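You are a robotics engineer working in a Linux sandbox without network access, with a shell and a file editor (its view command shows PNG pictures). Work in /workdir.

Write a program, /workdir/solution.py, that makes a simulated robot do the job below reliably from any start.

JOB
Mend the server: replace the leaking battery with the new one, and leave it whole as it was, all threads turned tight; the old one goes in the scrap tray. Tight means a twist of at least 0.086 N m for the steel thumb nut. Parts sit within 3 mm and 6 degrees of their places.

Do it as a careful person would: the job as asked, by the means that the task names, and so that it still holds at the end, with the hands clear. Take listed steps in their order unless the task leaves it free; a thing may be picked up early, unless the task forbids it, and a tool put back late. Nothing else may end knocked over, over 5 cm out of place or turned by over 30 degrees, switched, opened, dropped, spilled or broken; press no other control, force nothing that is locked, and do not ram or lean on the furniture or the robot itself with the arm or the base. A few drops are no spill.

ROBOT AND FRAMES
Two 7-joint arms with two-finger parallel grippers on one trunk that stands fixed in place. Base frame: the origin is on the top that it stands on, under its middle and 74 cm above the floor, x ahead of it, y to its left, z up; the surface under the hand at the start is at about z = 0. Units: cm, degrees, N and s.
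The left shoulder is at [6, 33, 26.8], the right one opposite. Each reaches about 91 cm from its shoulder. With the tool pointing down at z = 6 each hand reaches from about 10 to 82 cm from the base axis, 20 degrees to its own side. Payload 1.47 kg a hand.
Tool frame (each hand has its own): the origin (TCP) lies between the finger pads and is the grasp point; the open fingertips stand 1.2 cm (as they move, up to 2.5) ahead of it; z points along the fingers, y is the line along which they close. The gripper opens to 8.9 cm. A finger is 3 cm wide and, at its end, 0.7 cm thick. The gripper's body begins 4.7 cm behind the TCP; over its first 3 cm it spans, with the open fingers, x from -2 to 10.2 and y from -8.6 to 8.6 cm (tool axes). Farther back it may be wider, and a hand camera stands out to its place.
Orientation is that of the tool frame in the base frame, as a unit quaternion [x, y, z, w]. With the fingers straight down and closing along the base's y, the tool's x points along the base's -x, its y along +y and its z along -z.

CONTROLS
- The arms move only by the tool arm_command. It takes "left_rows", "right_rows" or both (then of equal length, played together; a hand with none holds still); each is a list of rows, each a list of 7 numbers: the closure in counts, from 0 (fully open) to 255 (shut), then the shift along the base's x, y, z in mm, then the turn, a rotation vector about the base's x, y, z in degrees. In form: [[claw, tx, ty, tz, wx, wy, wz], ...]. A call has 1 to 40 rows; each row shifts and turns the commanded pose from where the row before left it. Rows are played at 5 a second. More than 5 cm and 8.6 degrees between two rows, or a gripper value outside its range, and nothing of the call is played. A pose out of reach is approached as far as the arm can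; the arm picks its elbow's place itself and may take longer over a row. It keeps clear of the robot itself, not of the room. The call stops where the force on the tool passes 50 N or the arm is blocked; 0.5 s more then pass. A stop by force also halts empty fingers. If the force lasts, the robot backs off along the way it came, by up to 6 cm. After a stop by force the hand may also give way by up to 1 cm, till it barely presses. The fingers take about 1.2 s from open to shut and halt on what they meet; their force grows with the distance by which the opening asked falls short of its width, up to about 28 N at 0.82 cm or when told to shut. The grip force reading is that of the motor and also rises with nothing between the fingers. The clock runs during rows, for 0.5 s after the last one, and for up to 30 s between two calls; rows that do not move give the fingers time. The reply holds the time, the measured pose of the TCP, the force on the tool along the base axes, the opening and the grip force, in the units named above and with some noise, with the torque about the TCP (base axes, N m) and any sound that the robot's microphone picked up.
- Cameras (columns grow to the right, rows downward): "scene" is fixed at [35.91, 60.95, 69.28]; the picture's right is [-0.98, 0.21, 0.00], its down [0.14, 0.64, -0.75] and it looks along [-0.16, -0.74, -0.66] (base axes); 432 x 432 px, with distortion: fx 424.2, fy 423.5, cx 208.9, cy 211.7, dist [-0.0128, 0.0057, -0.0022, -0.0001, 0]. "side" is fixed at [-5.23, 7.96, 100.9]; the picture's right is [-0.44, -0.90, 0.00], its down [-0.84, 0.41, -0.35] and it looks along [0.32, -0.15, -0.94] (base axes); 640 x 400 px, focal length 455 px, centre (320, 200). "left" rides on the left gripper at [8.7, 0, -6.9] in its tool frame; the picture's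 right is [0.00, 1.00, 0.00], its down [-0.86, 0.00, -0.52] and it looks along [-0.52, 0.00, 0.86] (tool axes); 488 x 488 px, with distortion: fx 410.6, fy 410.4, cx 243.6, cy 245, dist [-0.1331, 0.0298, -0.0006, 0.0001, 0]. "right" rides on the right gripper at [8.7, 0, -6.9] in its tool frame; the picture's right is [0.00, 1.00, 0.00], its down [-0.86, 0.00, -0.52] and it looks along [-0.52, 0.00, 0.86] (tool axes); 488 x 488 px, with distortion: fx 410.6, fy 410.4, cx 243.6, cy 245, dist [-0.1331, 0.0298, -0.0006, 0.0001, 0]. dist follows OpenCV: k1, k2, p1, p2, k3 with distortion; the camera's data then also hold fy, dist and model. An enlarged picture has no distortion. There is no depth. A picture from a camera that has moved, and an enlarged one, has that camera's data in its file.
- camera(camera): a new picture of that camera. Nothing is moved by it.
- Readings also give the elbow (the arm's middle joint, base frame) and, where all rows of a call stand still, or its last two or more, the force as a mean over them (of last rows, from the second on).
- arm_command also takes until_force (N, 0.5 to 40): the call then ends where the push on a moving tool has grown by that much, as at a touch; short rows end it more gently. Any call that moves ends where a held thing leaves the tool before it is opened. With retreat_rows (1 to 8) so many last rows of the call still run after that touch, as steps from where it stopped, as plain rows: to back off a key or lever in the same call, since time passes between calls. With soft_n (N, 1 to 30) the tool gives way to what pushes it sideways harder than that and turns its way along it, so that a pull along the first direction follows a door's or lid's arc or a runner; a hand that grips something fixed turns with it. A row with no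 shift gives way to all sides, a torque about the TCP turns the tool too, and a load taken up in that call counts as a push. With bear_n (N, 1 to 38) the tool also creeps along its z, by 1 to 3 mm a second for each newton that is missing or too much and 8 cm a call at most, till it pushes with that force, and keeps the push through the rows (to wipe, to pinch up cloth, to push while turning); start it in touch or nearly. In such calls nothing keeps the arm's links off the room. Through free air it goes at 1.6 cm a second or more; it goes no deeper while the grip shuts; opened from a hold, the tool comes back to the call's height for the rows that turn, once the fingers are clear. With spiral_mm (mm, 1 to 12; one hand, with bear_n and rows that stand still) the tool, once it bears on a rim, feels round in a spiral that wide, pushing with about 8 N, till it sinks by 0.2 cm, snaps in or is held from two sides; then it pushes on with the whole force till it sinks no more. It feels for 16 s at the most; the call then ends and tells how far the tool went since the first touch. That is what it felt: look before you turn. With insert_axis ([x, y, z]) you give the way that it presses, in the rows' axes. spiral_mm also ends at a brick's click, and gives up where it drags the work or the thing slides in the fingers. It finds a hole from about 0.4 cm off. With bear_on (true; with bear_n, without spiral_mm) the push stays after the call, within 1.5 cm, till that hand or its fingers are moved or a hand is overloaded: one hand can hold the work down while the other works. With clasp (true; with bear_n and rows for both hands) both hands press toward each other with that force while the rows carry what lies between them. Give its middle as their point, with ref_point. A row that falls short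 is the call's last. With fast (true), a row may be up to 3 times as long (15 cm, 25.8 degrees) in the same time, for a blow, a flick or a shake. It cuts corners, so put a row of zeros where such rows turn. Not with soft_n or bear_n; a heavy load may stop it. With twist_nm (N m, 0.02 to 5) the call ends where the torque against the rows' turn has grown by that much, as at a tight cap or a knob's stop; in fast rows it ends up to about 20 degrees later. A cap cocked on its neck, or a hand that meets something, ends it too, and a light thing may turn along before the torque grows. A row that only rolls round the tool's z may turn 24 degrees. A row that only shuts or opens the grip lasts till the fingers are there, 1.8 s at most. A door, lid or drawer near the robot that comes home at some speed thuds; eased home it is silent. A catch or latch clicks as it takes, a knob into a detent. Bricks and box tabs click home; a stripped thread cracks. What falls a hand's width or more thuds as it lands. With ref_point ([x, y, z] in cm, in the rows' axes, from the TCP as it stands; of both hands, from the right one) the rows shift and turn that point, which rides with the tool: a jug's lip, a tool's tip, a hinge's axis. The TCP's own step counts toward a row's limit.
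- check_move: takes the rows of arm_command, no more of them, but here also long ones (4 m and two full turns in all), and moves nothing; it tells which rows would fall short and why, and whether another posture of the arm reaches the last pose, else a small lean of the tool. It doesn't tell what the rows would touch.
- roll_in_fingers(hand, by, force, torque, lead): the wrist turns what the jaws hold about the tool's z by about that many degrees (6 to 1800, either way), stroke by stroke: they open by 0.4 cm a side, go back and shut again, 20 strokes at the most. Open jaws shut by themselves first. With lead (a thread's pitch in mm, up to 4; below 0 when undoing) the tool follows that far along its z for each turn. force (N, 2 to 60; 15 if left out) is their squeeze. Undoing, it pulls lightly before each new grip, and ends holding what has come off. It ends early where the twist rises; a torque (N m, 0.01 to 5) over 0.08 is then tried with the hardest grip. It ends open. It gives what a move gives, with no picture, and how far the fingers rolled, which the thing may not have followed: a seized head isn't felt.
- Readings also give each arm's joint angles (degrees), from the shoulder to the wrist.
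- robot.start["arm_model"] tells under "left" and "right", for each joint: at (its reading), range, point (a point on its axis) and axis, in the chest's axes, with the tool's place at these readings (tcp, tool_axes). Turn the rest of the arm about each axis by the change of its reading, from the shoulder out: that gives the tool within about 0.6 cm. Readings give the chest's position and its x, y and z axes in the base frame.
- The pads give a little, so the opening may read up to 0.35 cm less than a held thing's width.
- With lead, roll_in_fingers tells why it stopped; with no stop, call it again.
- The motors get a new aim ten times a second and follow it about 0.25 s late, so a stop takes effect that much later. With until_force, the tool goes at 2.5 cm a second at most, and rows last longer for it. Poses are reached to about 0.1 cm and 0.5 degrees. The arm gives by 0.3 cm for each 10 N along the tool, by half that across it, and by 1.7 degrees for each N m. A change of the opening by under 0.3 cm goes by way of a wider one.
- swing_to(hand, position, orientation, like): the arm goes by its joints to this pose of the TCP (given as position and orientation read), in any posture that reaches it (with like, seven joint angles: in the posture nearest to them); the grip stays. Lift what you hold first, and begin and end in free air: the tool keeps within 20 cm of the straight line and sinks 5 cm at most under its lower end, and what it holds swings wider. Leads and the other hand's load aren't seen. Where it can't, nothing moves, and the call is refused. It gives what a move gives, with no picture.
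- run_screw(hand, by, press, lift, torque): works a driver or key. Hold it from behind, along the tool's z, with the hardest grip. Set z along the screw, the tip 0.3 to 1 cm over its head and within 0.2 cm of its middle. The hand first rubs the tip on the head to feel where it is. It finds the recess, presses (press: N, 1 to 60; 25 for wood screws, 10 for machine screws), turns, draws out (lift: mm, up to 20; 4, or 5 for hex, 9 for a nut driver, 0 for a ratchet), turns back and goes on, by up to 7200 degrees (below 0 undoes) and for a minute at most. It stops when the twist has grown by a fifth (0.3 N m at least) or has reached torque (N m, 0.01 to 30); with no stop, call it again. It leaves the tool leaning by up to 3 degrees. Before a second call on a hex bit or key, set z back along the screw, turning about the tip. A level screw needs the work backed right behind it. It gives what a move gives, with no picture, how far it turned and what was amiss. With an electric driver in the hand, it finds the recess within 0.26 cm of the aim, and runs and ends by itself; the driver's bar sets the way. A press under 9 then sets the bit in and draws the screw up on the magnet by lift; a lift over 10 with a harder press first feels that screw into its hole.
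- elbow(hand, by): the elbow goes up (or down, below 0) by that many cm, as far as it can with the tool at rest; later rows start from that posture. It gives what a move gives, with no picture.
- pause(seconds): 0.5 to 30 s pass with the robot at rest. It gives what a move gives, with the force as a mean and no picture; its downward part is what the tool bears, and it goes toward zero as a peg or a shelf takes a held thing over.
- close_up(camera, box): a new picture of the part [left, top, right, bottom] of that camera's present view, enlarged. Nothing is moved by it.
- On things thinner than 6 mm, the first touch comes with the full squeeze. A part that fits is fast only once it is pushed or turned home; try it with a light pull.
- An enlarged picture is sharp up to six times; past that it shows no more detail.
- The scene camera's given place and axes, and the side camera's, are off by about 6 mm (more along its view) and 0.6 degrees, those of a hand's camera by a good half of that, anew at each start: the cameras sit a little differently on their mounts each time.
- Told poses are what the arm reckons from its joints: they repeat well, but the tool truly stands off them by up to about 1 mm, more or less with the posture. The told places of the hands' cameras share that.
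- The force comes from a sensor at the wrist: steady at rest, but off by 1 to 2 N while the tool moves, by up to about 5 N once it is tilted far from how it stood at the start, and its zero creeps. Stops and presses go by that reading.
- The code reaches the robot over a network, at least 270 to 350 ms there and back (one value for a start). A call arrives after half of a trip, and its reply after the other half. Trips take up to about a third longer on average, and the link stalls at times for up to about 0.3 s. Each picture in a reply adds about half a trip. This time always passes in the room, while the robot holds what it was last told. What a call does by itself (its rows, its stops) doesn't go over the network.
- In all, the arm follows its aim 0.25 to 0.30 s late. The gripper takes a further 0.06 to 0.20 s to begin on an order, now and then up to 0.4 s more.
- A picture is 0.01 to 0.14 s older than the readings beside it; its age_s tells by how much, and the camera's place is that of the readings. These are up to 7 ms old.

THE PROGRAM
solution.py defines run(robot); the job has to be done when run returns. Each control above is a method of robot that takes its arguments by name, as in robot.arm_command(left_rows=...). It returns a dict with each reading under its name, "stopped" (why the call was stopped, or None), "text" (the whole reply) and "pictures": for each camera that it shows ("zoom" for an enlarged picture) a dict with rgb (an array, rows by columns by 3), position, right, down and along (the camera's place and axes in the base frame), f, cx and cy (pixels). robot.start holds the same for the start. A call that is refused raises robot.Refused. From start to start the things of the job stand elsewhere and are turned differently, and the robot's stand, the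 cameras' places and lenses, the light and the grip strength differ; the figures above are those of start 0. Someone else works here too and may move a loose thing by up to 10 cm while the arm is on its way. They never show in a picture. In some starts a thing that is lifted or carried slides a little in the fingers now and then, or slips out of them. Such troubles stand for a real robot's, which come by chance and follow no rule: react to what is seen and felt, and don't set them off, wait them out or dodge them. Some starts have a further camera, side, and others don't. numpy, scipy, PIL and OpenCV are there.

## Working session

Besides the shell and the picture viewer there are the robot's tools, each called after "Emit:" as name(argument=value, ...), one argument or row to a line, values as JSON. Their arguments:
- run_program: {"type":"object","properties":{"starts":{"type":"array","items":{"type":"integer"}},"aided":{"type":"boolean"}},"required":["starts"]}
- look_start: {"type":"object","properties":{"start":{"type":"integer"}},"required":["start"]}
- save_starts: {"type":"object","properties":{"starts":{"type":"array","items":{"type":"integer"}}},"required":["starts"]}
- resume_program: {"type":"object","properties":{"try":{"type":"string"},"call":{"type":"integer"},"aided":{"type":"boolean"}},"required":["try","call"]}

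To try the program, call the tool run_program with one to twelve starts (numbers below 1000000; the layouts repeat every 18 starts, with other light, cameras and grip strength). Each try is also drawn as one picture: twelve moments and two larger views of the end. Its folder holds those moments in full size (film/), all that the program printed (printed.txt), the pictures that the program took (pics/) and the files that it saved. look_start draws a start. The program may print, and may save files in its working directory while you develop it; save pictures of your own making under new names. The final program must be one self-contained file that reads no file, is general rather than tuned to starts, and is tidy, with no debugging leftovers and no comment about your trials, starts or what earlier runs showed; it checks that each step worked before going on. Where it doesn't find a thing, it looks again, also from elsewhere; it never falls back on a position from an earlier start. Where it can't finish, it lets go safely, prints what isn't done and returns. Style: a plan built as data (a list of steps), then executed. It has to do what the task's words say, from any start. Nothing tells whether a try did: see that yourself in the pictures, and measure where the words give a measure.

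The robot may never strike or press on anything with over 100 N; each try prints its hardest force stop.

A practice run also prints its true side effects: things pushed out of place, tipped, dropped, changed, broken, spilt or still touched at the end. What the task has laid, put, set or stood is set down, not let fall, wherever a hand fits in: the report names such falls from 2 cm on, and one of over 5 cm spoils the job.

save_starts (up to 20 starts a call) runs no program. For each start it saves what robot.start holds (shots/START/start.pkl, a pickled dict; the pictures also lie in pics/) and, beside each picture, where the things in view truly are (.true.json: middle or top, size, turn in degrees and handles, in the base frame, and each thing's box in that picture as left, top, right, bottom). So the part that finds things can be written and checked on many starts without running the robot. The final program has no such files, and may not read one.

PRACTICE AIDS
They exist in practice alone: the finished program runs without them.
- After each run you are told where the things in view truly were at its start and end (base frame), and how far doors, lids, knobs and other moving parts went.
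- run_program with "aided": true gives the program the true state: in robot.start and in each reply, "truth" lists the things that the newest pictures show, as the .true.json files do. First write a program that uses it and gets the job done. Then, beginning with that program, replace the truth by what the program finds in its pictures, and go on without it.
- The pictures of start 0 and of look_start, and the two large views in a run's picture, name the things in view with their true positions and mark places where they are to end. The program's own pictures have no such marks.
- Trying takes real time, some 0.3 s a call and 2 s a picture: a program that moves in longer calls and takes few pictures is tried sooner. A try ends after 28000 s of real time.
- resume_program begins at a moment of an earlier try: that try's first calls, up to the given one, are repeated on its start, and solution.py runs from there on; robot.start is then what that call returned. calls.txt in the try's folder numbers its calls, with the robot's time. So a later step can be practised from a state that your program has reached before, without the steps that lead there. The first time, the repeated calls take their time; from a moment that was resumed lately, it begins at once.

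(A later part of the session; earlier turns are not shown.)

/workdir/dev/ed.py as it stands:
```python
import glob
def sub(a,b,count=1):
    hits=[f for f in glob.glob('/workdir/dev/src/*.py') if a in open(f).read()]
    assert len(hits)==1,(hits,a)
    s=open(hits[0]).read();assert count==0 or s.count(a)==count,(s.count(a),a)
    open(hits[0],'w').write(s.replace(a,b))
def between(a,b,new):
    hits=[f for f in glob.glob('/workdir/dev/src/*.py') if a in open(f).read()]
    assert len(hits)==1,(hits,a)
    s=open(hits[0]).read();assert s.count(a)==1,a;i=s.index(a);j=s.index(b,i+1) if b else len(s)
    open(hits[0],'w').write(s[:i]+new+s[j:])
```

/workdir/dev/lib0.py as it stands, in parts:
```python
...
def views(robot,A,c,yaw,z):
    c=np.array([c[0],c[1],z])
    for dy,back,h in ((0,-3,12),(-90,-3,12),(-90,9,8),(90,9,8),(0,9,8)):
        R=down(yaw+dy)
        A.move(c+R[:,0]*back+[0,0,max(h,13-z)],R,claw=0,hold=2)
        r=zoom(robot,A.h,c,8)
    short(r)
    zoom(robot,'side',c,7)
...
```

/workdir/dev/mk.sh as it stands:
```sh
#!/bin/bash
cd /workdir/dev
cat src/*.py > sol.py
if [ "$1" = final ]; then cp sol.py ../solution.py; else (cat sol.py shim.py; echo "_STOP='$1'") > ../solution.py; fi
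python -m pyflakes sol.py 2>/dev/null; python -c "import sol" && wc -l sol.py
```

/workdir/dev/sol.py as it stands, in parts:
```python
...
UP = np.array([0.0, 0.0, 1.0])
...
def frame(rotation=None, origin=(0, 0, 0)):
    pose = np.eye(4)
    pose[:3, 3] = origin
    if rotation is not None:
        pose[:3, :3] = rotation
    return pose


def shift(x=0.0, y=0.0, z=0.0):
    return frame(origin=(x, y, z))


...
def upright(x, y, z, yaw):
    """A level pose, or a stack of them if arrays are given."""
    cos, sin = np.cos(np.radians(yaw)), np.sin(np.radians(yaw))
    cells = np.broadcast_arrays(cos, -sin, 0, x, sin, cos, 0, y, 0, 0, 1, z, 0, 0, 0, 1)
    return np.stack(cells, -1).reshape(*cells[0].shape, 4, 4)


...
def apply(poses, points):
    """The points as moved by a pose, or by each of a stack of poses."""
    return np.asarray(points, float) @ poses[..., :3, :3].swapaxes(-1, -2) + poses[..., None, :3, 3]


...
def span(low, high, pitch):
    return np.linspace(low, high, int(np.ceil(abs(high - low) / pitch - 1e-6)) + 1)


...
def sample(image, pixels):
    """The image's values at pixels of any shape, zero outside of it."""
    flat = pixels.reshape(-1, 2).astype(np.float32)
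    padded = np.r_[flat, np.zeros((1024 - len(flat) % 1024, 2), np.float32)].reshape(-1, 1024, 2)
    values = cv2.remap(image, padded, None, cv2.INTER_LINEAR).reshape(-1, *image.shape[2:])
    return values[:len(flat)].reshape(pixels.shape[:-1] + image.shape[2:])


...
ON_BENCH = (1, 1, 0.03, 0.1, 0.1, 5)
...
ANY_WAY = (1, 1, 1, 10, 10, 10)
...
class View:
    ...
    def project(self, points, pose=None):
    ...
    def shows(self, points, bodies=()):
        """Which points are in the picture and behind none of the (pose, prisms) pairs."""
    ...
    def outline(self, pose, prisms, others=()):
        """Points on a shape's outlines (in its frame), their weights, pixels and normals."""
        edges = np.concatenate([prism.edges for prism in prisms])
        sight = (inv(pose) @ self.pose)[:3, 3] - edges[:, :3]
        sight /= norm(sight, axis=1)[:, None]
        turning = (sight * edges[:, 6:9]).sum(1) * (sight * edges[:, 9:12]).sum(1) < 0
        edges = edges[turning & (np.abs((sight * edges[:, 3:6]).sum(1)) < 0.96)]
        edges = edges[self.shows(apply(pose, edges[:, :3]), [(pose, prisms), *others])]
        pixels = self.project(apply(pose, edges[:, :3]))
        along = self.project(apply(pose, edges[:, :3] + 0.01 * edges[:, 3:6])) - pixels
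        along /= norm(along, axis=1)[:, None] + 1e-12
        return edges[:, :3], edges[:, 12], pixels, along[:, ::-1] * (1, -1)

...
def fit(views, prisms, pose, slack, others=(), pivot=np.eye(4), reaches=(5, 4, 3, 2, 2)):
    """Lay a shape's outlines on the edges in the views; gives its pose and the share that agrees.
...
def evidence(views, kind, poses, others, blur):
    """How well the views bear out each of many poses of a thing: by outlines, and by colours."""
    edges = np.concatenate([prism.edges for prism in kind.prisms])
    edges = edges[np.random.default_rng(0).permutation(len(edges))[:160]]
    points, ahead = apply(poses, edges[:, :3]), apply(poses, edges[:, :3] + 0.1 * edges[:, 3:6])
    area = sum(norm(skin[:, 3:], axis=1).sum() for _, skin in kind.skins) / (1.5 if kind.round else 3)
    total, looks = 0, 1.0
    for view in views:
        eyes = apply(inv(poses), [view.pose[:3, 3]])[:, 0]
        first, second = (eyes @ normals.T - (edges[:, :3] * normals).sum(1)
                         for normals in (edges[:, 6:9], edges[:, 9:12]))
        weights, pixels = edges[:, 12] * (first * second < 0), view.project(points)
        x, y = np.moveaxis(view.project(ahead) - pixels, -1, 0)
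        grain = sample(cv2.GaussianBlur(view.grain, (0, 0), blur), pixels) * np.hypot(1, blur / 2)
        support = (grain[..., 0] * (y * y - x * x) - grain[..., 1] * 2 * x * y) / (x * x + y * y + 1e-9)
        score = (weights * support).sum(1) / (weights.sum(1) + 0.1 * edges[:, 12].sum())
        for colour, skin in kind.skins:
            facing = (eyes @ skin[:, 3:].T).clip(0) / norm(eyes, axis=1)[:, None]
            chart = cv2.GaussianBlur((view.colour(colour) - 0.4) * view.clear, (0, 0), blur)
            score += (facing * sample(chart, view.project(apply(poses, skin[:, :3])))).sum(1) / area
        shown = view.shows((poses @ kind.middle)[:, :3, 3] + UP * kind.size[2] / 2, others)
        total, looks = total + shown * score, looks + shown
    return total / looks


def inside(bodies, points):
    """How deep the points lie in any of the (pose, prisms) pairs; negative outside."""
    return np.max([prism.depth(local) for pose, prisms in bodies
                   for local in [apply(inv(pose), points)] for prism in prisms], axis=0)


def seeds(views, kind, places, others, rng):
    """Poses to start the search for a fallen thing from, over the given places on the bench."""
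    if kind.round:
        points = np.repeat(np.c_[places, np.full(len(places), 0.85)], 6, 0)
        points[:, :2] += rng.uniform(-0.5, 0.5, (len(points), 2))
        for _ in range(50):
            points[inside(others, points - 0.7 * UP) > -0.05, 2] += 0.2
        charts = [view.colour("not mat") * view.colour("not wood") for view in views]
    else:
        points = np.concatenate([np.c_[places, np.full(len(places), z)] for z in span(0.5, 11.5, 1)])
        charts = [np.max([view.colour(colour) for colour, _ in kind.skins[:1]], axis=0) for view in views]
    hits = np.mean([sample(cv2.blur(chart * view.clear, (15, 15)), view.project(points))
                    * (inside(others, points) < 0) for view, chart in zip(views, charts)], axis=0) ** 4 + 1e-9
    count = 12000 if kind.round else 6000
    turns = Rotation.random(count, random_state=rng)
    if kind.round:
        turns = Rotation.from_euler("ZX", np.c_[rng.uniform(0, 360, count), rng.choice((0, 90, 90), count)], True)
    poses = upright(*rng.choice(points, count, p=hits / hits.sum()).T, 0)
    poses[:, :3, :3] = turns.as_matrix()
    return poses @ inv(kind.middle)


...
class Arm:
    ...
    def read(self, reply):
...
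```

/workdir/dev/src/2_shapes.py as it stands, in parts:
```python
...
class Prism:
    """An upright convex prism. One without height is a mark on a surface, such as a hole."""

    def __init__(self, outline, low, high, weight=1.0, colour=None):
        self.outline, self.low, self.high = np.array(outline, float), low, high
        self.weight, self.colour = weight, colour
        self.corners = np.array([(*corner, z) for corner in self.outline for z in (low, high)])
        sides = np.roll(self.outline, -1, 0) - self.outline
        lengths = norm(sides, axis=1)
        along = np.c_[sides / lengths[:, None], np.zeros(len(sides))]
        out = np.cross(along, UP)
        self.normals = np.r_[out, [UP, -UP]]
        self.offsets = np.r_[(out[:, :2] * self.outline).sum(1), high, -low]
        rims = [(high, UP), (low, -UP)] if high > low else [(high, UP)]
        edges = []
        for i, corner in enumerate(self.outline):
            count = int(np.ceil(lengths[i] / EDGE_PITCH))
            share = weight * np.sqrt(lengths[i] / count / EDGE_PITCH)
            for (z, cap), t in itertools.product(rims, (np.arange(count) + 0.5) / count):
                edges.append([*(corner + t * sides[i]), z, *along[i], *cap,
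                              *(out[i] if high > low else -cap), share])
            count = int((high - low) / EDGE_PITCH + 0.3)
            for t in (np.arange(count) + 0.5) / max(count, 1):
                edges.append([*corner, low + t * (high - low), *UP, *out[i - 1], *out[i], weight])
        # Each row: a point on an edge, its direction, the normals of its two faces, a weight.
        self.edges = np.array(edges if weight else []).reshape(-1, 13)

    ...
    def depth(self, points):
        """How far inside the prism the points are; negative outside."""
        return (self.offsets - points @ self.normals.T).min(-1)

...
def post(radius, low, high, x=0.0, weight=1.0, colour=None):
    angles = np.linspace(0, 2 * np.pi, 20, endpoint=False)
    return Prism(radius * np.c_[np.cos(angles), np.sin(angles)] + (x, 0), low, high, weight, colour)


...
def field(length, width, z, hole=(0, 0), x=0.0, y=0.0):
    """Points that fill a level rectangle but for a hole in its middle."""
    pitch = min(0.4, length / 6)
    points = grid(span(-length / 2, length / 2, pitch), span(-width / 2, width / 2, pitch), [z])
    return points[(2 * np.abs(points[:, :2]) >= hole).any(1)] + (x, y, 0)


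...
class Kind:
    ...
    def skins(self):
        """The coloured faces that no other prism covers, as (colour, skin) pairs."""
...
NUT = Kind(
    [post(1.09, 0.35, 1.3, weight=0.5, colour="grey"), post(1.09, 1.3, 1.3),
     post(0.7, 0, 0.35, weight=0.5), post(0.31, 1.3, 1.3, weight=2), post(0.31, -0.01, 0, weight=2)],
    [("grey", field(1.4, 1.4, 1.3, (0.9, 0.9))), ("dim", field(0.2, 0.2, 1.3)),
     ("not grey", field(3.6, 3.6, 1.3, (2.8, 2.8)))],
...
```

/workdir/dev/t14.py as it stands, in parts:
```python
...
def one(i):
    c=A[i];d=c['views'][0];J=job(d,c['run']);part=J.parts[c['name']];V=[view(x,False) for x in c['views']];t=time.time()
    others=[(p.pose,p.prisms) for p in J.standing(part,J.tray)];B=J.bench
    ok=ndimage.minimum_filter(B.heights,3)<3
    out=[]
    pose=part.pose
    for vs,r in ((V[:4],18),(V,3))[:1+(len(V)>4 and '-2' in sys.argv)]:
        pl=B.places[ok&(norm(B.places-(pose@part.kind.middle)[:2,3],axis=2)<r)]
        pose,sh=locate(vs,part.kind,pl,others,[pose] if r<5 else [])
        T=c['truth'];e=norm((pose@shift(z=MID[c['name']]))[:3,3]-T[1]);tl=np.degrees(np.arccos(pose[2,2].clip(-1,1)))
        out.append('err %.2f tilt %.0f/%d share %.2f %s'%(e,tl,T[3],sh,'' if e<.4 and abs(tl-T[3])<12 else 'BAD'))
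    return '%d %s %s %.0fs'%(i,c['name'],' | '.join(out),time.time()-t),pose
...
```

View /workdir/view/a.png

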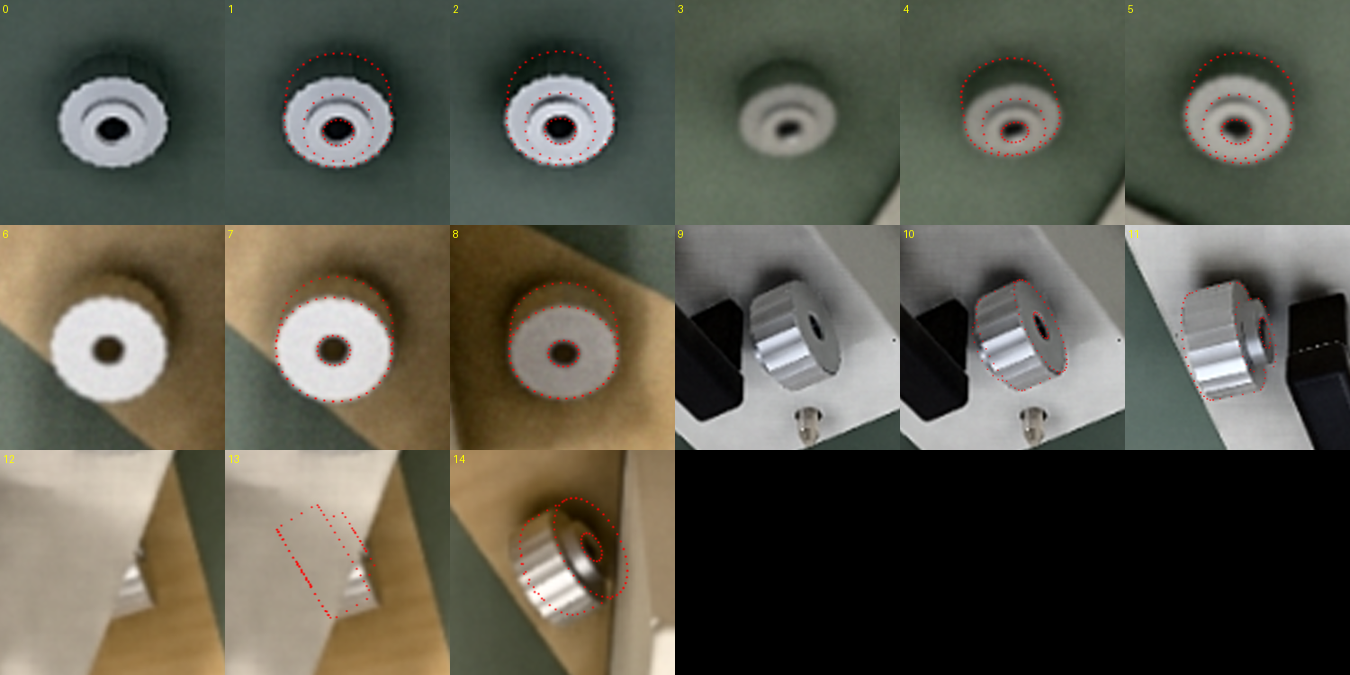

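```bash
cd /workdir/dev; python - <<'E'
from ed import *
sub('''    """An upright convex prism. One without height is a mark on a surface, such as a hole."""''','''    """An upright convex prism.

    One without height is a mark on a top face, such as a hole; with less, on an underside.
    """''')
sub("rims = [(high, UP), (low, -UP)] if high > low else [(high, UP)]","rims = [(high, UP), (low, -UP)] if high > low else [(high, UP if high == low else -UP)]")
sub("*(out[i] if high > low else -cap), share])","*out[i] * (high > low), share])")
sub("turning = (sight * edges[:, 6:9]).sum(1) * (sight * edges[:, 9:12]).sum(1) < 0","turning = ((sight * edges[:, 6:9]).sum(1) > 0) != ((sight * edges[:, 9:12]).sum(1) > 0)")
sub("(first * second < 0)","((first > 0) != (second > 0))")
between("    [post(1.09, 0.35, 1.3",'    [("grey", field(1.4','''    [post(1.09, 0.3, 1.3, weight=0.5, colour="grey"), post(0.62, 0, 0.3, weight=0.5),
     post(1.09, 1.3, 1.3), post(0.31, 1.3, 1.3, weight=2),
     post(1.09, 0.3, 0.29), post(0.62, 0, -0.01, weight=0.5), post(0.31, 0, -0.01, weight=2)],
''')
E
cat > src/3b_locate.py <<'E'
def inside(bodies, points):
    """How deep the points lie in any of the (pose, prisms) pairs; negative outside."""
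    return np.max([prism.depth(local) for pose, prisms in bodies
                   for local in [apply(inv(pose), points)] for prism in prisms], axis=0)


class Search:
    """The search for a fallen thing that may lie any way up, among other (pose, prisms) pairs.

    Many poses climb toward more evidence by random steps; the best few are then fitted.
    """

    def __init__(self, views, kind, others):
        self.views, self.kind, self.others = views, kind, others
        self.random = np.random.default_rng(int(views[-1].rgb.sum()))
        edges = np.concatenate([prism.edges for prism in kind.prisms])
        self.edges = self.random.permutation(edges)[:200]
        self.colours = {(view, colour): view.colour(colour) for view in views for colour, _ in kind.skins}

    def evidence(self, view, poses, blur):
        """How well a view bears out each of the poses, by outlines and by colours."""
        points, along, *normals, weights = np.split(self.edges, (3, 6, 9, 12), axis=1)
        eyes = apply(inv(poses), [view.pose[:3, 3]])[:, 0]
        turning = np.not_equal(*(eyes @ normal.T > (points * normal).sum(1) for normal in normals))
        pixels = view.project(apply(poses, points))
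        x, y = np.moveaxis(view.project(apply(poses, points + 0.1 * along)) - pixels, -1, 0)
        grain = sample(cv2.GaussianBlur(view.grain, (0, 0), blur), pixels) * np.hypot(1, blur / 2)
        support = (grain[..., 0] * (y * y - x * x) - grain[..., 1] * 2 * x * y) / (x * x + y * y + 1e-9)
        score = np.ravel(turning * support @ weights / (turning @ weights + 0.1 * weights.sum()))
        sizes = [np.sqrt(norm(skin[:, 3:], axis=1).sum()) for _, skin in self.kind.skins]
        for (colour, skin), size in zip(self.kind.skins, sizes):
            areas = (eyes @ skin[:, 3:].T).clip(0) / norm(eyes, axis=1)[:, None]
            chart = cv2.GaussianBlur((self.colours[view, colour] - 0.4) * view.clear, (0, 0), blur)
            seen = sample(chart, view.project(apply(poses, skin[:, :3])))
            score += 3 * (areas * seen).sum(1) / size / sum(sizes)
        return score

    def scores(self, poses, blur):
        """The evidence for each pose in the views that show its place, if there is room for it."""
        middles = (poses @ self.kind.middle)[:, :3, 3]
        total, looks = np.zeros(len(poses)), 1.0
        for view in self.views:
            shown = view.shows(middles + UP * self.kind.size[2] / 2, self.others)
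            for batch in np.array_split(np.flatnonzero(shown), shown.sum() // 500 + 1):
                total[batch] += self.evidence(view, poses[batch], blur)
            looks = looks + shown
        return total / looks * (inside(self.others, middles) < 0.15 * self.kind.size.min())

    def seeds(self, places, count=8000):
        """Poses to start from, over those places of the bench where something shows."""
        kind, random = self.kind, self.random
        if kind.round:
            points = np.repeat(np.c_[places, np.full(len(places), 0.85)], 8, axis=0)
            points[:, :2] += random.uniform(-0.5, 0.5, (len(points), 2))
            for _ in range(50):
                points[inside(self.others, points - 0.7 * UP) > -0.05, 2] += 0.2
            charts = [view.colour("not mat") * view.colour("not wood") for view in self.views]
            angles = np.c_[random.uniform(0, 360, count), random.choice((0, 90, 90, 90, 180), count)]
            turns = Rotation.from_euler("ZX", angles, degrees=True)
        else:
            points = np.concatenate([np.c_[places, np.full(len(places), z)] for z in span(0.5, 11.5, 1)])
            charts = [np.max([self.colours[view, colour] for colour, _ in kind.skins[:1]], axis=0)
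                      for view in self.views]
            turns = Rotation.random(count, random_state=random)
        shown = np.array([view.shows(points, self.others) for view in self.views])
        hits = [sample(cv2.blur(chart, (15, 15)), view.project(points))
                for view, chart in zip(self.views, charts)]
        odds = ((shown * hits).sum(0) / (shown.sum(0) + 1)) ** 4 + 1e-9
        poses = upright(*random.choice(points, count, p=odds / odds.sum()).T, 0)
        poses[:, :3, :3] = turns.as_matrix()
        return poses @ inv(kind.middle)

    def best(self, poses, count, blur):
        """The best of the poses that are unlike each other."""
        kept, scale = np.zeros((0, 4, 4)), (0, 0, 2, 2) if self.kind.round else (3, 3, 3, 1)
        for pose in poses[np.argsort(-self.scores(poses, blur))]:
            if len(kept) < count and (np.abs((kept - pose) * scale).max((1, 2)) > 1).all():
                kept = np.r_[kept, [pose]]
        return kept

    def climb(self, poses, stride, blur):
        """Move each pose by the best of some random steps. A round thing only turns on the spot."""
        kind, shape = self.kind, (1500 // len(poses), len(poses), 6)
        steps = self.random.normal(0, stride, shape) * (self.random.random(shape) < 0.5)
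        steps[0] = 0
        turns = steps[..., 3:] * 2.5 / np.sqrt(kind.size @ kind.size - kind.size ** 2)
        if kind.round:
            turns = turns[..., :1] * poses[:, 2, :3]
        moves = upright(*np.moveaxis(steps, -1, 0)[:3], 0)
        moves[..., :3, :3] = Rotation.from_rotvec(turns.reshape(-1, 3)).as_matrix().reshape(*shape[:2], 3, 3)
        trials = poses @ kind.middle @ moves @ inv(kind.middle)
        scores = self.scores(trials.reshape(-1, 4, 4), blur).reshape(shape[:2])
        return trials[scores.argmax(0), range(len(poses))]

    def run(self, places, guesses=()):
        """The thing's pose, and the share of its outlines that agrees."""
        kind = self.kind
        flips = np.array([kind.middle @ np.diag([x, y, x * y, 1]) @ inv(kind.middle)
                          for x in (1, -1) for y in (1, -1)])
        poses, stride = self.seeds(places), 0.4 * np.sqrt(kind.size[0])
        for count, blur, variants in ((60, 4, 1), (24, 2.5, 1), (4, 1.5, 4)):
            poses = np.concatenate(self.best(poses, count, blur)[:, None] @ flips[:variants])
            for _ in range(4):
                poses, stride = self.climb(poses, stride, blur), 0.82 * stride
        found = [fit(self.views, kind.prisms, pose, ANY_WAY, self.others, kind.middle)
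                 for pose in [*self.best(poses, 6, 1), *guesses]]
        poses, shares = map(np.array, zip(*found))
        return found[(self.scores(poses, 1) * np.sqrt(shares)).argmax()]


E
sed -i "s/locate(vs,part.kind,pl,others,/Search(vs,part.kind,others).run(pl,/" t14.py
python - <<'E'
s=open('t14.py').read()
s=s.replace("    out=[]\n","    out=[]\n    if i in (1,5,9,21): ok=norm(B.places-c['truth'][1][:2],axis=2)<7\n").replace("(V[:4],18)","(V[:4],18 if i!=21 else 28)")
open('t14.py','w').write(s)
E
./mk.sh ""; export OMP_NUM_THREADS=1 OPENBLAS_NUM_THREADS=1; python t14.py -2 > /tmp/o.txt; grep BAD /tmp/o.txt; grep -v BAD /tmp/o.txt | grep -o "share [0-9.]*" | sort | head -5 | tr '\n' ' '
```

```text
1636 sol.py
1 left nut err 6.98 tilt 6/90 share 0.24 BAD 4s
5 right nut err 10.93 tilt 1/90 share 0.63 BAD | err 10.92 tilt 1/90 share 0.64 BAD 11s
18 left nut err 0.23 tilt 0/180 share 0.84 BAD | err 0.26 tilt 0/180 share 0.78 BAD 13s
19 right nut err 0.97 tilt 7/90 share 0.46 BAD | err 0.46 tilt 2/90 share 0.41 BAD 13s
21 cover err 1.41 tilt 86/180 share 0.49 BAD | err 0.08 tilt 180/180 share 0.87  14s
27 right nut err 10.95 tilt 2/0 share 0.70 BAD | err 10.95 tilt 1/0 share 0.68 BAD 12s
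31 left nut err 0.27 tilt 4/180 share 0.70 BAD | err 0.29 tilt 3/180 share 0.73 BAD 13s
share 0.59 share 0.60 share 0.62 share 0.63 share 0.66 
```

```bash
cd /workdir/dev; python - <<'E'
from ed import *
sub('''    def seeds(self, places, count=8000):''','''    def rested(self, poses):
        """A nut's poses, moved down or up until it lies on the bench or on a thing's broad top."""
        if not self.kind.round:
            return poses
        middles, floor = (poses @ self.kind.middle)[..., :3, 3], 0
        for pose, prisms in self.others:
            for prism in prisms:
                if np.ptp(prism.outline, axis=0).min() > 3 and prism.high > prism.low:
                    over = prism.depth(apply(inv(pose), middles) * (1, 1, 0) + UP * prism.high) > -0.01
                    floor = np.maximum(floor, over * prism.high)
        return shift(z=1) + upright(0, 0, floor - apply(poses, self.kind.corners)[..., 2].min(-1), 0) @ poses - shift(z=1)

    def seeds(self, places, count=8000):''')
sub("shift(z=1) + upright(0, 0, floor","upright(0, 0, floor");sub(" @ poses - shift(z=1)"," @ poses")
between("            points = np.repeat(np.c_[places","            charts = [view.colour(\"not mat\")",'''            x, y = np.repeat(places, 8, axis=0).T + random.uniform(-0.5, 0.5, (2, 8 * len(places)))
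            points = (self.rested(upright(x, y, 0, 0)) @ kind.middle)[:, :3, 3]
''')
sub("charts = [np.max([self.colours[view, colour] for colour, _ in kind.skins[:1]], axis=0)\n                      for view in self.views]","charts = [self.colours[view, kind.skins[0][0]] for view in self.views]")
sub("return poses @ inv(kind.middle)\n","return self.rested(poses @ inv(kind.middle))\n")
sub("trials = poses @ kind.middle @ moves @ inv(kind.middle)","trials = self.rested(poses @ kind.middle @ moves @ inv(kind.middle))")
sub("poses = np.concatenate(self.best(poses, count, blur)[:, None] @ flips[:variants])","poses = self.rested(np.concatenate(self.best(poses, count, blur)[:, None] @ flips[:variants]))")
sub("found = [fit(self.views, kind.prisms, pose, ANY_WAY, self.others, kind.middle)\n","found = [fit(self.views, kind.prisms, pose, ON_BENCH if kind.round else ANY_WAY, self.others,\n                     kind.middle @ frame(pose[:3, :3].T))\n")
sub("return found[(self.scores(poses, 1) *","return found[(self.scores(self.rested(poses), 1) *")
s=open('t14.py').read()
s=s.replace("if i in (1,5,9,21): ok=norm(B.places-c['truth'][1][:2],axis=2)<7","if i in (1,5,9,21,27): ok=norm(B.places-c['truth'][1][:2],axis=2)<6")
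open('t14.py','w').write(s)
E
./mk.sh ""; export OMP_NUM_THREADS=1 OPENBLAS_NUM_THREADS=1; python t14.py -2 1 4 5 11 13 15 16 18 19 20 23 26 27 28 31 32 33 34
```

```text
1646 sol.py
1 left nut err 7.00 tilt 0/90 share 0.25 BAD 4s
4 left nut err 0.02 tilt 0/0 share 0.67  | err 0.03 tilt 0/0 share 0.66  11s
5 right nut err 10.92 tilt 0/90 share 0.65 BAD | err 10.93 tilt 0/90 share 0.62 BAD 11s
11 left nut err 0.12 tilt 0/0 share 0.64  | err 0.13 tilt 0/0 share 0.69  12s
13 right nut err 0.05 tilt 0/0 share 0.76  | err 0.04 tilt 0/0 share 0.80  11s
15 left nut err 0.11 tilt 0/0 share 0.78  | err 0.11 tilt 0/0 share 0.79  10s
16 right nut err 0.09 tilt 0/0 share 0.76  | err 0.09 tilt 0/0 share 0.77  11s
18 left nut err 0.12 tilt 0/180 share 0.81 BAD | err 0.22 tilt 0/180 share 0.76 BAD 11s
19 right nut err 0.54 tilt 0/90 share 0.49 BAD | err 0.53 tilt 0/90 share 0.39 BAD 11s
20 right nut err 0.07 tilt 0/0 share 0.78  | err 0.05 tilt 0/0 share 0.77  11s
23 left nut err 0.08 tilt 0/0 share 0.67  | err 0.09 tilt 0/0 share 0.70  11s
26 left nut err 0.62 tilt 0/0 share 0.45 BAD | err 0.64 tilt 0/0 share 0.31 BAD 11s
27 right nut err 0.59 tilt 0/0 share 0.45 BAD | err 0.61 tilt 0/0 share 0.29 BAD 11s
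28 left nut err 0.06 tilt 0/0 share 0.85  | err 0.08 tilt 0/0 share 0.86  10s
31 left nut err 0.17 tilt 0/180 share 0.64 BAD | err 0.22 tilt 0/180 share 0.68 BAD 12s
32 right nut err 0.62 tilt 0/0 share 0.42 BAD | err 0.65 tilt 0/0 share 0.29 BAD 11s
33 left nut err 0.11 tilt 0/0 share 0.76  | err 0.10 tilt 0/0 share 0.74  11s
34 right nut err 0.12 tilt 0/0 share 0.82  | err 0.12 tilt 0/0 share 0.83  10s
```

```bash
cd /workdir/dev; ls; wc -l src/*; cat mk.sh; cat src/0_head.py src/1_geom.py src/2_shapes.py
```

```text
cal14.pkl
drop1.py
drops.pkl
ed.py
holds.pkl
kin.py
lg.sh
lib0.py
loc.pkl
mk.sh
mont.py
old
rp.py
sh.sh
shim.py
sol.py
src
t1.py
t10.py
t11.py
t12.py
t13.py
t14.py
t15.py
t16.py
t2.py
t3.py
t4.py
t5.py
t6.py
t7.py
t8.py
t9.py
tz.py
util.py
v0.py
vw.py
   24 src/0_head.py
   91 src/1_geom.py
  231 src/2_shapes.py
  233 src/3_see.py
  120 src/3b_locate.py
  308 src/4_arm.py
  639 src/5_job.py
 1646 total
#!/bin/bash
cd /workdir/dev
cat src/*.py > sol.py
if [ "$1" = final ]; then cp sol.py ../solution.py; else (cat sol.py shim.py; echo "_STOP='$1'") > ../solution.py; fi
python -m pyflakes sol.py 2>/dev/null; python -c "import sol" && wc -l sol.py
"""Replace the leaking battery of the server and build the server up again.

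The server is a stack of parts on two rods, held down by two thumb nuts. Things are found by
their colours and then measured by laying their outlines on the hand cameras' pictures. PLAN, at
the end of this file, lists the steps; each one checks its result and is tried again if it fails.
Lengths are in cm and angles in degrees; a pose is a 4 x 4 matrix.
"""
import itertools
from collections import namedtuple
from functools import cached_property

import cv2
import numpy as np
from numpy.linalg import inv, norm
from scipy import ndimage
from scipy.spatial.transform import Rotation

UP = np.array([0.0, 0.0, 1.0])


class Setback(Exception):
    """A step did not work out and has to be tried again."""


# ---------------------------------------------------------------------------- geometry

def frame(rotation=None, origin=(0, 0, 0)):
    pose = np.eye(4)
    pose[:3, 3] = origin
    if rotation is not None:
        pose[:3, :3] = rotation
    return pose


def shift(x=0.0, y=0.0, z=0.0):
    return frame(origin=(x, y, z))


def twist(step):
    """The pose for a shift and a rotation vector, six numbers in all."""
    return frame(cv2.Rodrigues(np.radians(np.asarray(step[3:], float)))[0], step[:3])


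def untwist(pose):
    return np.r_[pose[:3, 3], Rotation.from_matrix(pose[:3, :3]).as_rotvec(degrees=True)]


def upright(x, y, z, yaw):
    """A level pose, or a stack of them if arrays are given."""
    cos, sin = np.cos(np.radians(yaw)), np.sin(np.radians(yaw))
    cells = np.broadcast_arrays(cos, -sin, 0, x, sin, cos, 0, y, 0, 0, 1, z, 0, 0, 0, 1)
    return np.stack(cells, -1).reshape(*cells[0].shape, 4, 4)


def spin(yaw):
    return upright(0, 0, 0, yaw)


def hanging(x, y, z, yaw):
    """The tool with its fingers straight down and its camera toward yaw."""
    return upright(x, y, z, yaw) @ np.diag([1.0, -1.0, -1.0, 1.0])


def apply(poses, points):
    """The points as moved by a pose, or by each of a stack of poses."""
    return np.asarray(points, float) @ poses[..., :3, :3].swapaxes(-1, -2) + poses[..., None, :3, 3]


def yaw_of(poses):
    return np.degrees(np.arctan2(poses[..., 1, 0], poses[..., 0, 0]))


def wrap(angle):
    return (angle + 180) % 360 - 180


def at_height(pose, z):
    return shift(z=z - pose[2, 3]) @ pose


def gap(a, b):
    """Shift and rotation vector, in base axes, that lead from pose a to pose b."""
    return untwist(frame(b[:3, :3] @ a[:3, :3].T, b[:3, 3] - a[:3, 3]))


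def stepped(pose, step):
    return frame(twist(step)[:3, :3] @ pose[:3, :3], pose[:3, 3] + step[:3])


def near(a, b, distance, angle):
    step = gap(a, b)
    return norm(step[:3]) <= distance and norm(step[3:]) <= angle


def span(low, high, pitch):
    return np.linspace(low, high, int(np.ceil(abs(high - low) / pitch - 1e-6)) + 1)


def around(reach, pitch):
    count = int(np.ceil(reach / pitch - 1e-6))
    return np.arange(-count, count + 1) * pitch


def grid(*axes):
    return np.stack(np.meshgrid(*axes, indexing="ij"), -1).reshape(-1, len(axes)).astype(float)


def sample(image, pixels):
    """The image's values at pixels of any shape, zero outside of it."""
    flat = pixels.reshape(-1, 2).astype(np.float32)
    padded = np.r_[flat, np.zeros((1024 - len(flat) % 1024, 2), np.float32)].reshape(-1, 1024, 2)
    values = cv2.remap(image, padded, None, cv2.INTER_LINEAR).reshape(-1, *image.shape[2:])
    return values[:len(flat)].reshape(pixels.shape[:-1] + image.shape[2:])


# ---------------------------------------------------------------------------- the things

ROD_X = 5.5
ROD_TOP = 8.7
THREAD_LEAD = 0.08
THREAD_LENGTH = 0.49
THREAD_ANGLE = THREAD_LENGTH / THREAD_LEAD * 360
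EDGE_PITCH = 0.25


class Prism:
    """An upright convex prism.

    One without height is a mark on a top face, such as a hole; with less, on an underside.
    """

    def __init__(self, outline, low, high, weight=1.0, colour=None):
        self.outline, self.low, self.high = np.array(outline, float), low, high
        self.weight, self.colour = weight, colour
        self.corners = np.array([(*corner, z) for corner in self.outline for z in (low, high)])
        sides = np.roll(self.outline, -1, 0) - self.outline
        lengths = norm(sides, axis=1)
        along = np.c_[sides / lengths[:, None], np.zeros(len(sides))]
        out = np.cross(along, UP)
        self.normals = np.r_[out, [UP, -UP]]
        self.offsets = np.r_[(out[:, :2] * self.outline).sum(1), high, -low]
        rims = [(high, UP), (low, -UP)] if high > low else [(high, UP if high == low else -UP)]
        edges = []
        for i, corner in enumerate(self.outline):
            count = int(np.ceil(lengths[i] / EDGE_PITCH))
            share = weight * np.sqrt(lengths[i] / count / EDGE_PITCH)
            for (z, cap), t in itertools.product(rims, (np.arange(count) + 0.5) / count):
                edges.append([*(corner + t * sides[i]), z, *along[i], *cap,
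                              *out[i] * (high > low), share])
            count = int((high - low) / EDGE_PITCH + 0.3)
            for t in (np.arange(count) + 0.5) / max(count, 1):
                edges.append([*corner, low + t * (high - low), *UP, *out[i - 1], *out[i], weight])
        # Each row: a point on an edge, its direction, the normals of its two faces, a weight.
        self.edges = np.array(edges if weight else []).reshape(-1, 13)

    def moved(self, offset):
        return Prism(self.outline + offset[:2], self.low + offset[2], self.high + offset[2],
                     self.weight)

    def depth(self, points):
        """How far inside the prism the points are; negative outside."""
        return (self.offsets - points @ self.normals.T).min(-1)

    def skin(self, pitch):
        """Points on the faces of the box round the prism, with normals as long as their area."""
        low, size = self.corners.min(0), np.ptp(self.corners, axis=0)
        counts, rows = np.ceil(size / pitch).clip(1), []
        for axis, side in itertools.product(range(3), (0, 1)) if size[2] else [(2, 1)]:
            points = grid(*([side] if other == axis else (np.arange(count) + 0.5) / count
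                            for other, count in enumerate(counts)))
            normal = np.eye(3)[axis] * (2 * side - 1) * np.delete(size / counts, axis).prod()
            rows += [[*point, *normal] for point in low + points * size]
        return np.array(rows)

    def hides(self, points, eye):
        """Which of the points lie behind this prism, as seen from the eye."""
        if self.high <= self.low:
            return np.zeros(len(points), bool)
        room = self.offsets - 0.02 - points @ self.normals.T
        rate = (eye - points) @ self.normals.T
        reach = room / np.where(np.abs(rate) < 1e-9, 1e-9, rate)
        enter = np.where(rate <= -1e-9, reach, 0).max(1).clip(0)
        leave = np.where(rate > -1e-9, reach, 1).min(1).clip(None, 1)
        return enter < leave


def slab(length, width, low, high, x=0.0, y=0.0, weight=1.0, colour=None):
    corners = np.array([(-1, -1), (1, -1), (1, 1), (-1, 1)]) * (length / 2, width / 2)
    return Prism(corners + (x, y), low, high, weight, colour)


def post(radius, low, high, x=0.0, weight=1.0, colour=None):
    angles = np.linspace(0, 2 * np.pi, 20, endpoint=False)
    return Prism(radius * np.c_[np.cos(angles), np.sin(angles)] + (x, 0), low, high, weight, colour)


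def at_rods(radius, low, high, weight=1.0):
    return [post(radius, low, high, x, weight) for x in (-ROD_X, ROD_X)]


def field(length, width, z, hole=(0, 0), x=0.0, y=0.0):
    """Points that fill a level rectangle but for a hole in its middle."""
    pitch = min(0.4, length / 6)
    points = grid(span(-length / 2, length / 2, pitch), span(-width / 2, width / 2, pitch), [z])
    return points[(2 * np.abs(points[:, :2]) >= hole).any(1)] + (x, y, 0)


def fingertip(opening):
    """How far the fingertips stand ahead of the TCP."""
    return np.sqrt(5.5 ** 2 - (opening / 2 - 0.9) ** 2) - 3.0


class Kind:
    """The build of a thing, in a frame at the middle of its underside.

    patches are (colour, points) pairs to find it by. The fingers close on the given width with
    their tips at the point hold, at one of the given turns. On its way down into the server it
    first meets its guides at the height entry over its seat.
    """

    def __init__(self, prisms, patches, width=0.0, hold=(0, 0, 0), turns=(0, 180), entry=0.0):
        self.prisms, self.patches, self.width, self.entry = prisms, patches, width, entry
        self.grips = [hanging(*hold[:2], hold[2] + fingertip(width), turn) for turn in turns]
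        self.round = len(self.grips) > 2
        self.corners = np.concatenate([prism.corners for prism in prisms])
        self.size = np.ptp(self.corners, axis=0)
        self.middle = shift(*prisms[0].corners.mean(0))
        self.footprint = grid(*(span(-side / 2, side / 2, 1.0) for side in self.size[:2]), [0])

    @cached_property
    def skins(self):
        """The coloured faces that no other prism covers, as (colour, skin) pairs."""
        skins = []
        for prism in self.prisms:
            if prism.colour:
                skin = prism.skin(np.sqrt(self.size[0] * self.size[1:].sum()) / 8)
                outside = skin[:, :3] + 0.05 * np.sign(skin[:, 3:])
                covers = [other.depth(outside) > -0.04 for other in self.prisms if other is not prism]
                skins.append((prism.colour, skin[~np.any(covers, axis=0) & (prism.depth(outside) > -0.2)]))
        return skins


BASE = Kind(
    [slab(13.2, 6.4, 0.9, 1), slab(13.2, 6.4, 0, 0.9, weight=0.2),
     *at_rods(0.25, 1, 8.3), *at_rods(0.14, 8.55, ROD_TOP),
     *(slab(7.6, 0.2, 1, 1.65, y=y) for y in (-2.05, 2.05)),
     *(slab(0.2, 4.3, 1, 1.65, x=x) for x in (-3.7, 3.7))],
    [("grey", field(12.6, 5.8, 1, (8.2, 4.9))), ("dark", field(7.5, 4.2, 1.4, (7.3, 4))),
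     ("not grey", field(15.6, 8.8, 1, (14, 7.2)))])
OLD_BATTERY = Kind(
    [slab(6.88, 3.62, 0.06, 1.86, colour="blue"),
     slab(5.2, 3.4, 1.9, 1.9, x=-0.8, weight=0, colour="brown")],
    [("blue", field(0.8, 3, 1.9, (9, 1.4), x=2.8)), ("brown", field(4.6, 3, 1.9, x=-0.8)),
     ("not blue", field(9, 5.7, 1.9, (8, 4.7)))],
    width=3.7, hold=(0, 0, 0.95), entry=0.7)
NEW_BATTERY = Kind(
    [slab(7, 3.7, 0, 1.88, colour="blue"), slab(4.3, 2.12, 1.9, 1.9, colour="pale")],
    [("blue", field(6.4, 3.1, 1.9, (4.9, 2.7))), ("pale", field(3.6, 1.4, 1.9)),
     ("not blue", field(9, 5.7, 1.9, (8, 4.7)))],
    width=3.7, hold=(0, 0, 0.95), entry=0.7)
CLAMP = Kind(
    [slab(9.95, 1.8, 2.1, 2.8, colour="orange"),
     *at_rods(0.54, 0, 2.8, 0.5), *at_rods(0.31, 2.8, 2.8),
     *(slab(0.6, 1.8, 0, 2.1, x=x, weight=0.3, colour="orange") for x in (-4.7, 4.7))],
    [("orange", field(11, 1.2, 2.8)), ("not orange", field(14, 4, 2.8, (12.8, 2.8)))],
    width=1.8, hold=(0, 0, 2.05), entry=7.7)
MAIN_BOARD = Kind(
    [slab(12.2, 5.6, 0.4, 0.56, colour="green"), *at_rods(0.54, 0, 2.2), *at_rods(0.31, 2.2, 2.2),
     slab(2.95, 3, 0.56, 2, y=0.8, weight=0.5),
     *(slab(1.5, 1.7, 0.56, 1.9, x=x, y=-1.95, weight=0.5) for x in (-3, -1.2, 2.65))],
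    [("green", field(11.6, 5, 0.56, (8.2, 9))), ("green", field(8, 2.6, 0.56, (4, 9), y=1.2)),
     ("not green", field(14.6, 8, 0.56, (13, 6.4)))],
    width=3.0, hold=(0, 0.8, 0.8), turns=(-90, 90), entry=4.9)
DRIVE_BOARD = Kind(
    [slab(12.2, 4, 0.2, 0.36, colour="purple"), *at_rods(0.54, 0, 1.6), *at_rods(0.31, 1.6, 1.6),
     slab(7.2, 2.2, 0.36, 1.33, colour="dark")],
    [("purple", field(11.6, 3.4, 0.36, (7.8, 2.9))), ("dark", field(6.6, 1.6, 1.3)),
     ("not purple", field(14.6, 6.4, 0.36, (13, 4.8)))],
    width=2.2, hold=(0, 0, 0.5), entry=2.7)
COVER = Kind(
    [slab(13.2, 6.4, 0, 6.8, colour="grey"), slab(3.94, 1.16, 8.75, 9.48, colour="dark"),
     *at_rods(0.31, 6.8, 6.8),
     *(slab(0.55, 1.16, 6.8, 8.75, x=x, weight=0.5) for x in (-1.45, 1.45))],
    [("pale", field(12.4, 5.6, 6.8, (6, 3.6))), ("dark", field(3.2, 0.5, 9.3)),
     ("not pale", field(16, 9.2, 6.8, (14.2, 7.4)))],
    width=1.2, hold=(0, 0, 7.8), entry=1.1)
NUT = Kind(
    [post(1.09, 0.3, 1.3, weight=0.5, colour="grey"), post(0.62, 0, 0.3, weight=0.5),
     post(1.09, 1.3, 1.3), post(0.31, 1.3, 1.3, weight=2),
     post(1.09, 0.3, 0.29), post(0.62, 0, -0.01, weight=0.5), post(0.31, 0, -0.01, weight=2)],
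    [("grey", field(1.4, 1.4, 1.3, (0.9, 0.9))), ("dim", field(0.2, 0.2, 1.3)),
     ("not grey", field(3.6, 3.6, 1.3, (2.8, 2.8)))],
    width=2.15, hold=(0, 0, 0.32), turns=range(0, 360, 45), entry=0.9)
TRAY = Kind(
    [slab(12.7, 9.7, 0, 2.9), slab(12.1, 9.1, 2.9, 2.9, weight=0.2)],
    [("red", field(12.2, 9.2, 2.9, (8, 5))), ("not red", field(16, 13, 2.9, (14, 11)))])

# Patches that tell front from back: window and stripe, the side without ports, the longer line.
FRONT_MARKS = {
    COVER: [("dark", grid(span(-3.8, 3.8, 0.4), [-3.2], span(3.6, 4.6, 0.3))),
            ("orange", grid(span(-2, 2, 0.2), [-3.2], (1.6, 1.7, 1.8)))],
    MAIN_BOARD: [("green", field(6.2, 1.0, 1.9, (5, 9), y=1.6))],
    NEW_BATTERY: [("dim", grid([*span(-1.7, -1.1, 0.06), *span(1.1, 1.7, 0.06)],
                               span(-0.65, -0.25, 0.1), [1.9]))],
}


class Part:
    """A thing of the job. While it sits in the server, its pose follows the server's."""

    def __init__(self, name, kind, seat=None):
        self.name, self.kind, self.seat = name, kind, seat
        self.seated = [prism.moved(seat[:3, 3]) for prism in kind.prisms] if seat is not None else []
        self.place, self.host, self.stack = None, None, []
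        self.lost, self.examined, self.undone = False, False, 0.0

    @property
    def pose(self):
        if self.host:
            return self.host.pose @ self.seat @ shift(z=self.undone)
        return self.place

    @property
    def prisms(self):
        return self.kind.prisms + [prism for part in self.stack for prism in part.seated]

    @property
    def height(self):
        return max(prism.high for prism in self.prisms)

    @property
    def face(self):
        """The kind of the part that shows from above, and its pose in this thing's frame."""
        wide = [part for part in self.stack if part.kind.size[0] > 2 * ROD_X]
        return (wide[-1].kind, wide[-1].seat) if wide else (self.kind, np.eye(4))

    def join(self, host):
        self.host = host
        host.stack.append(self)

    def leave(self):
        if self.host:
            self.host.stack.remove(self)
            self.place, self.host, self.examined = self.pose, None, True
```

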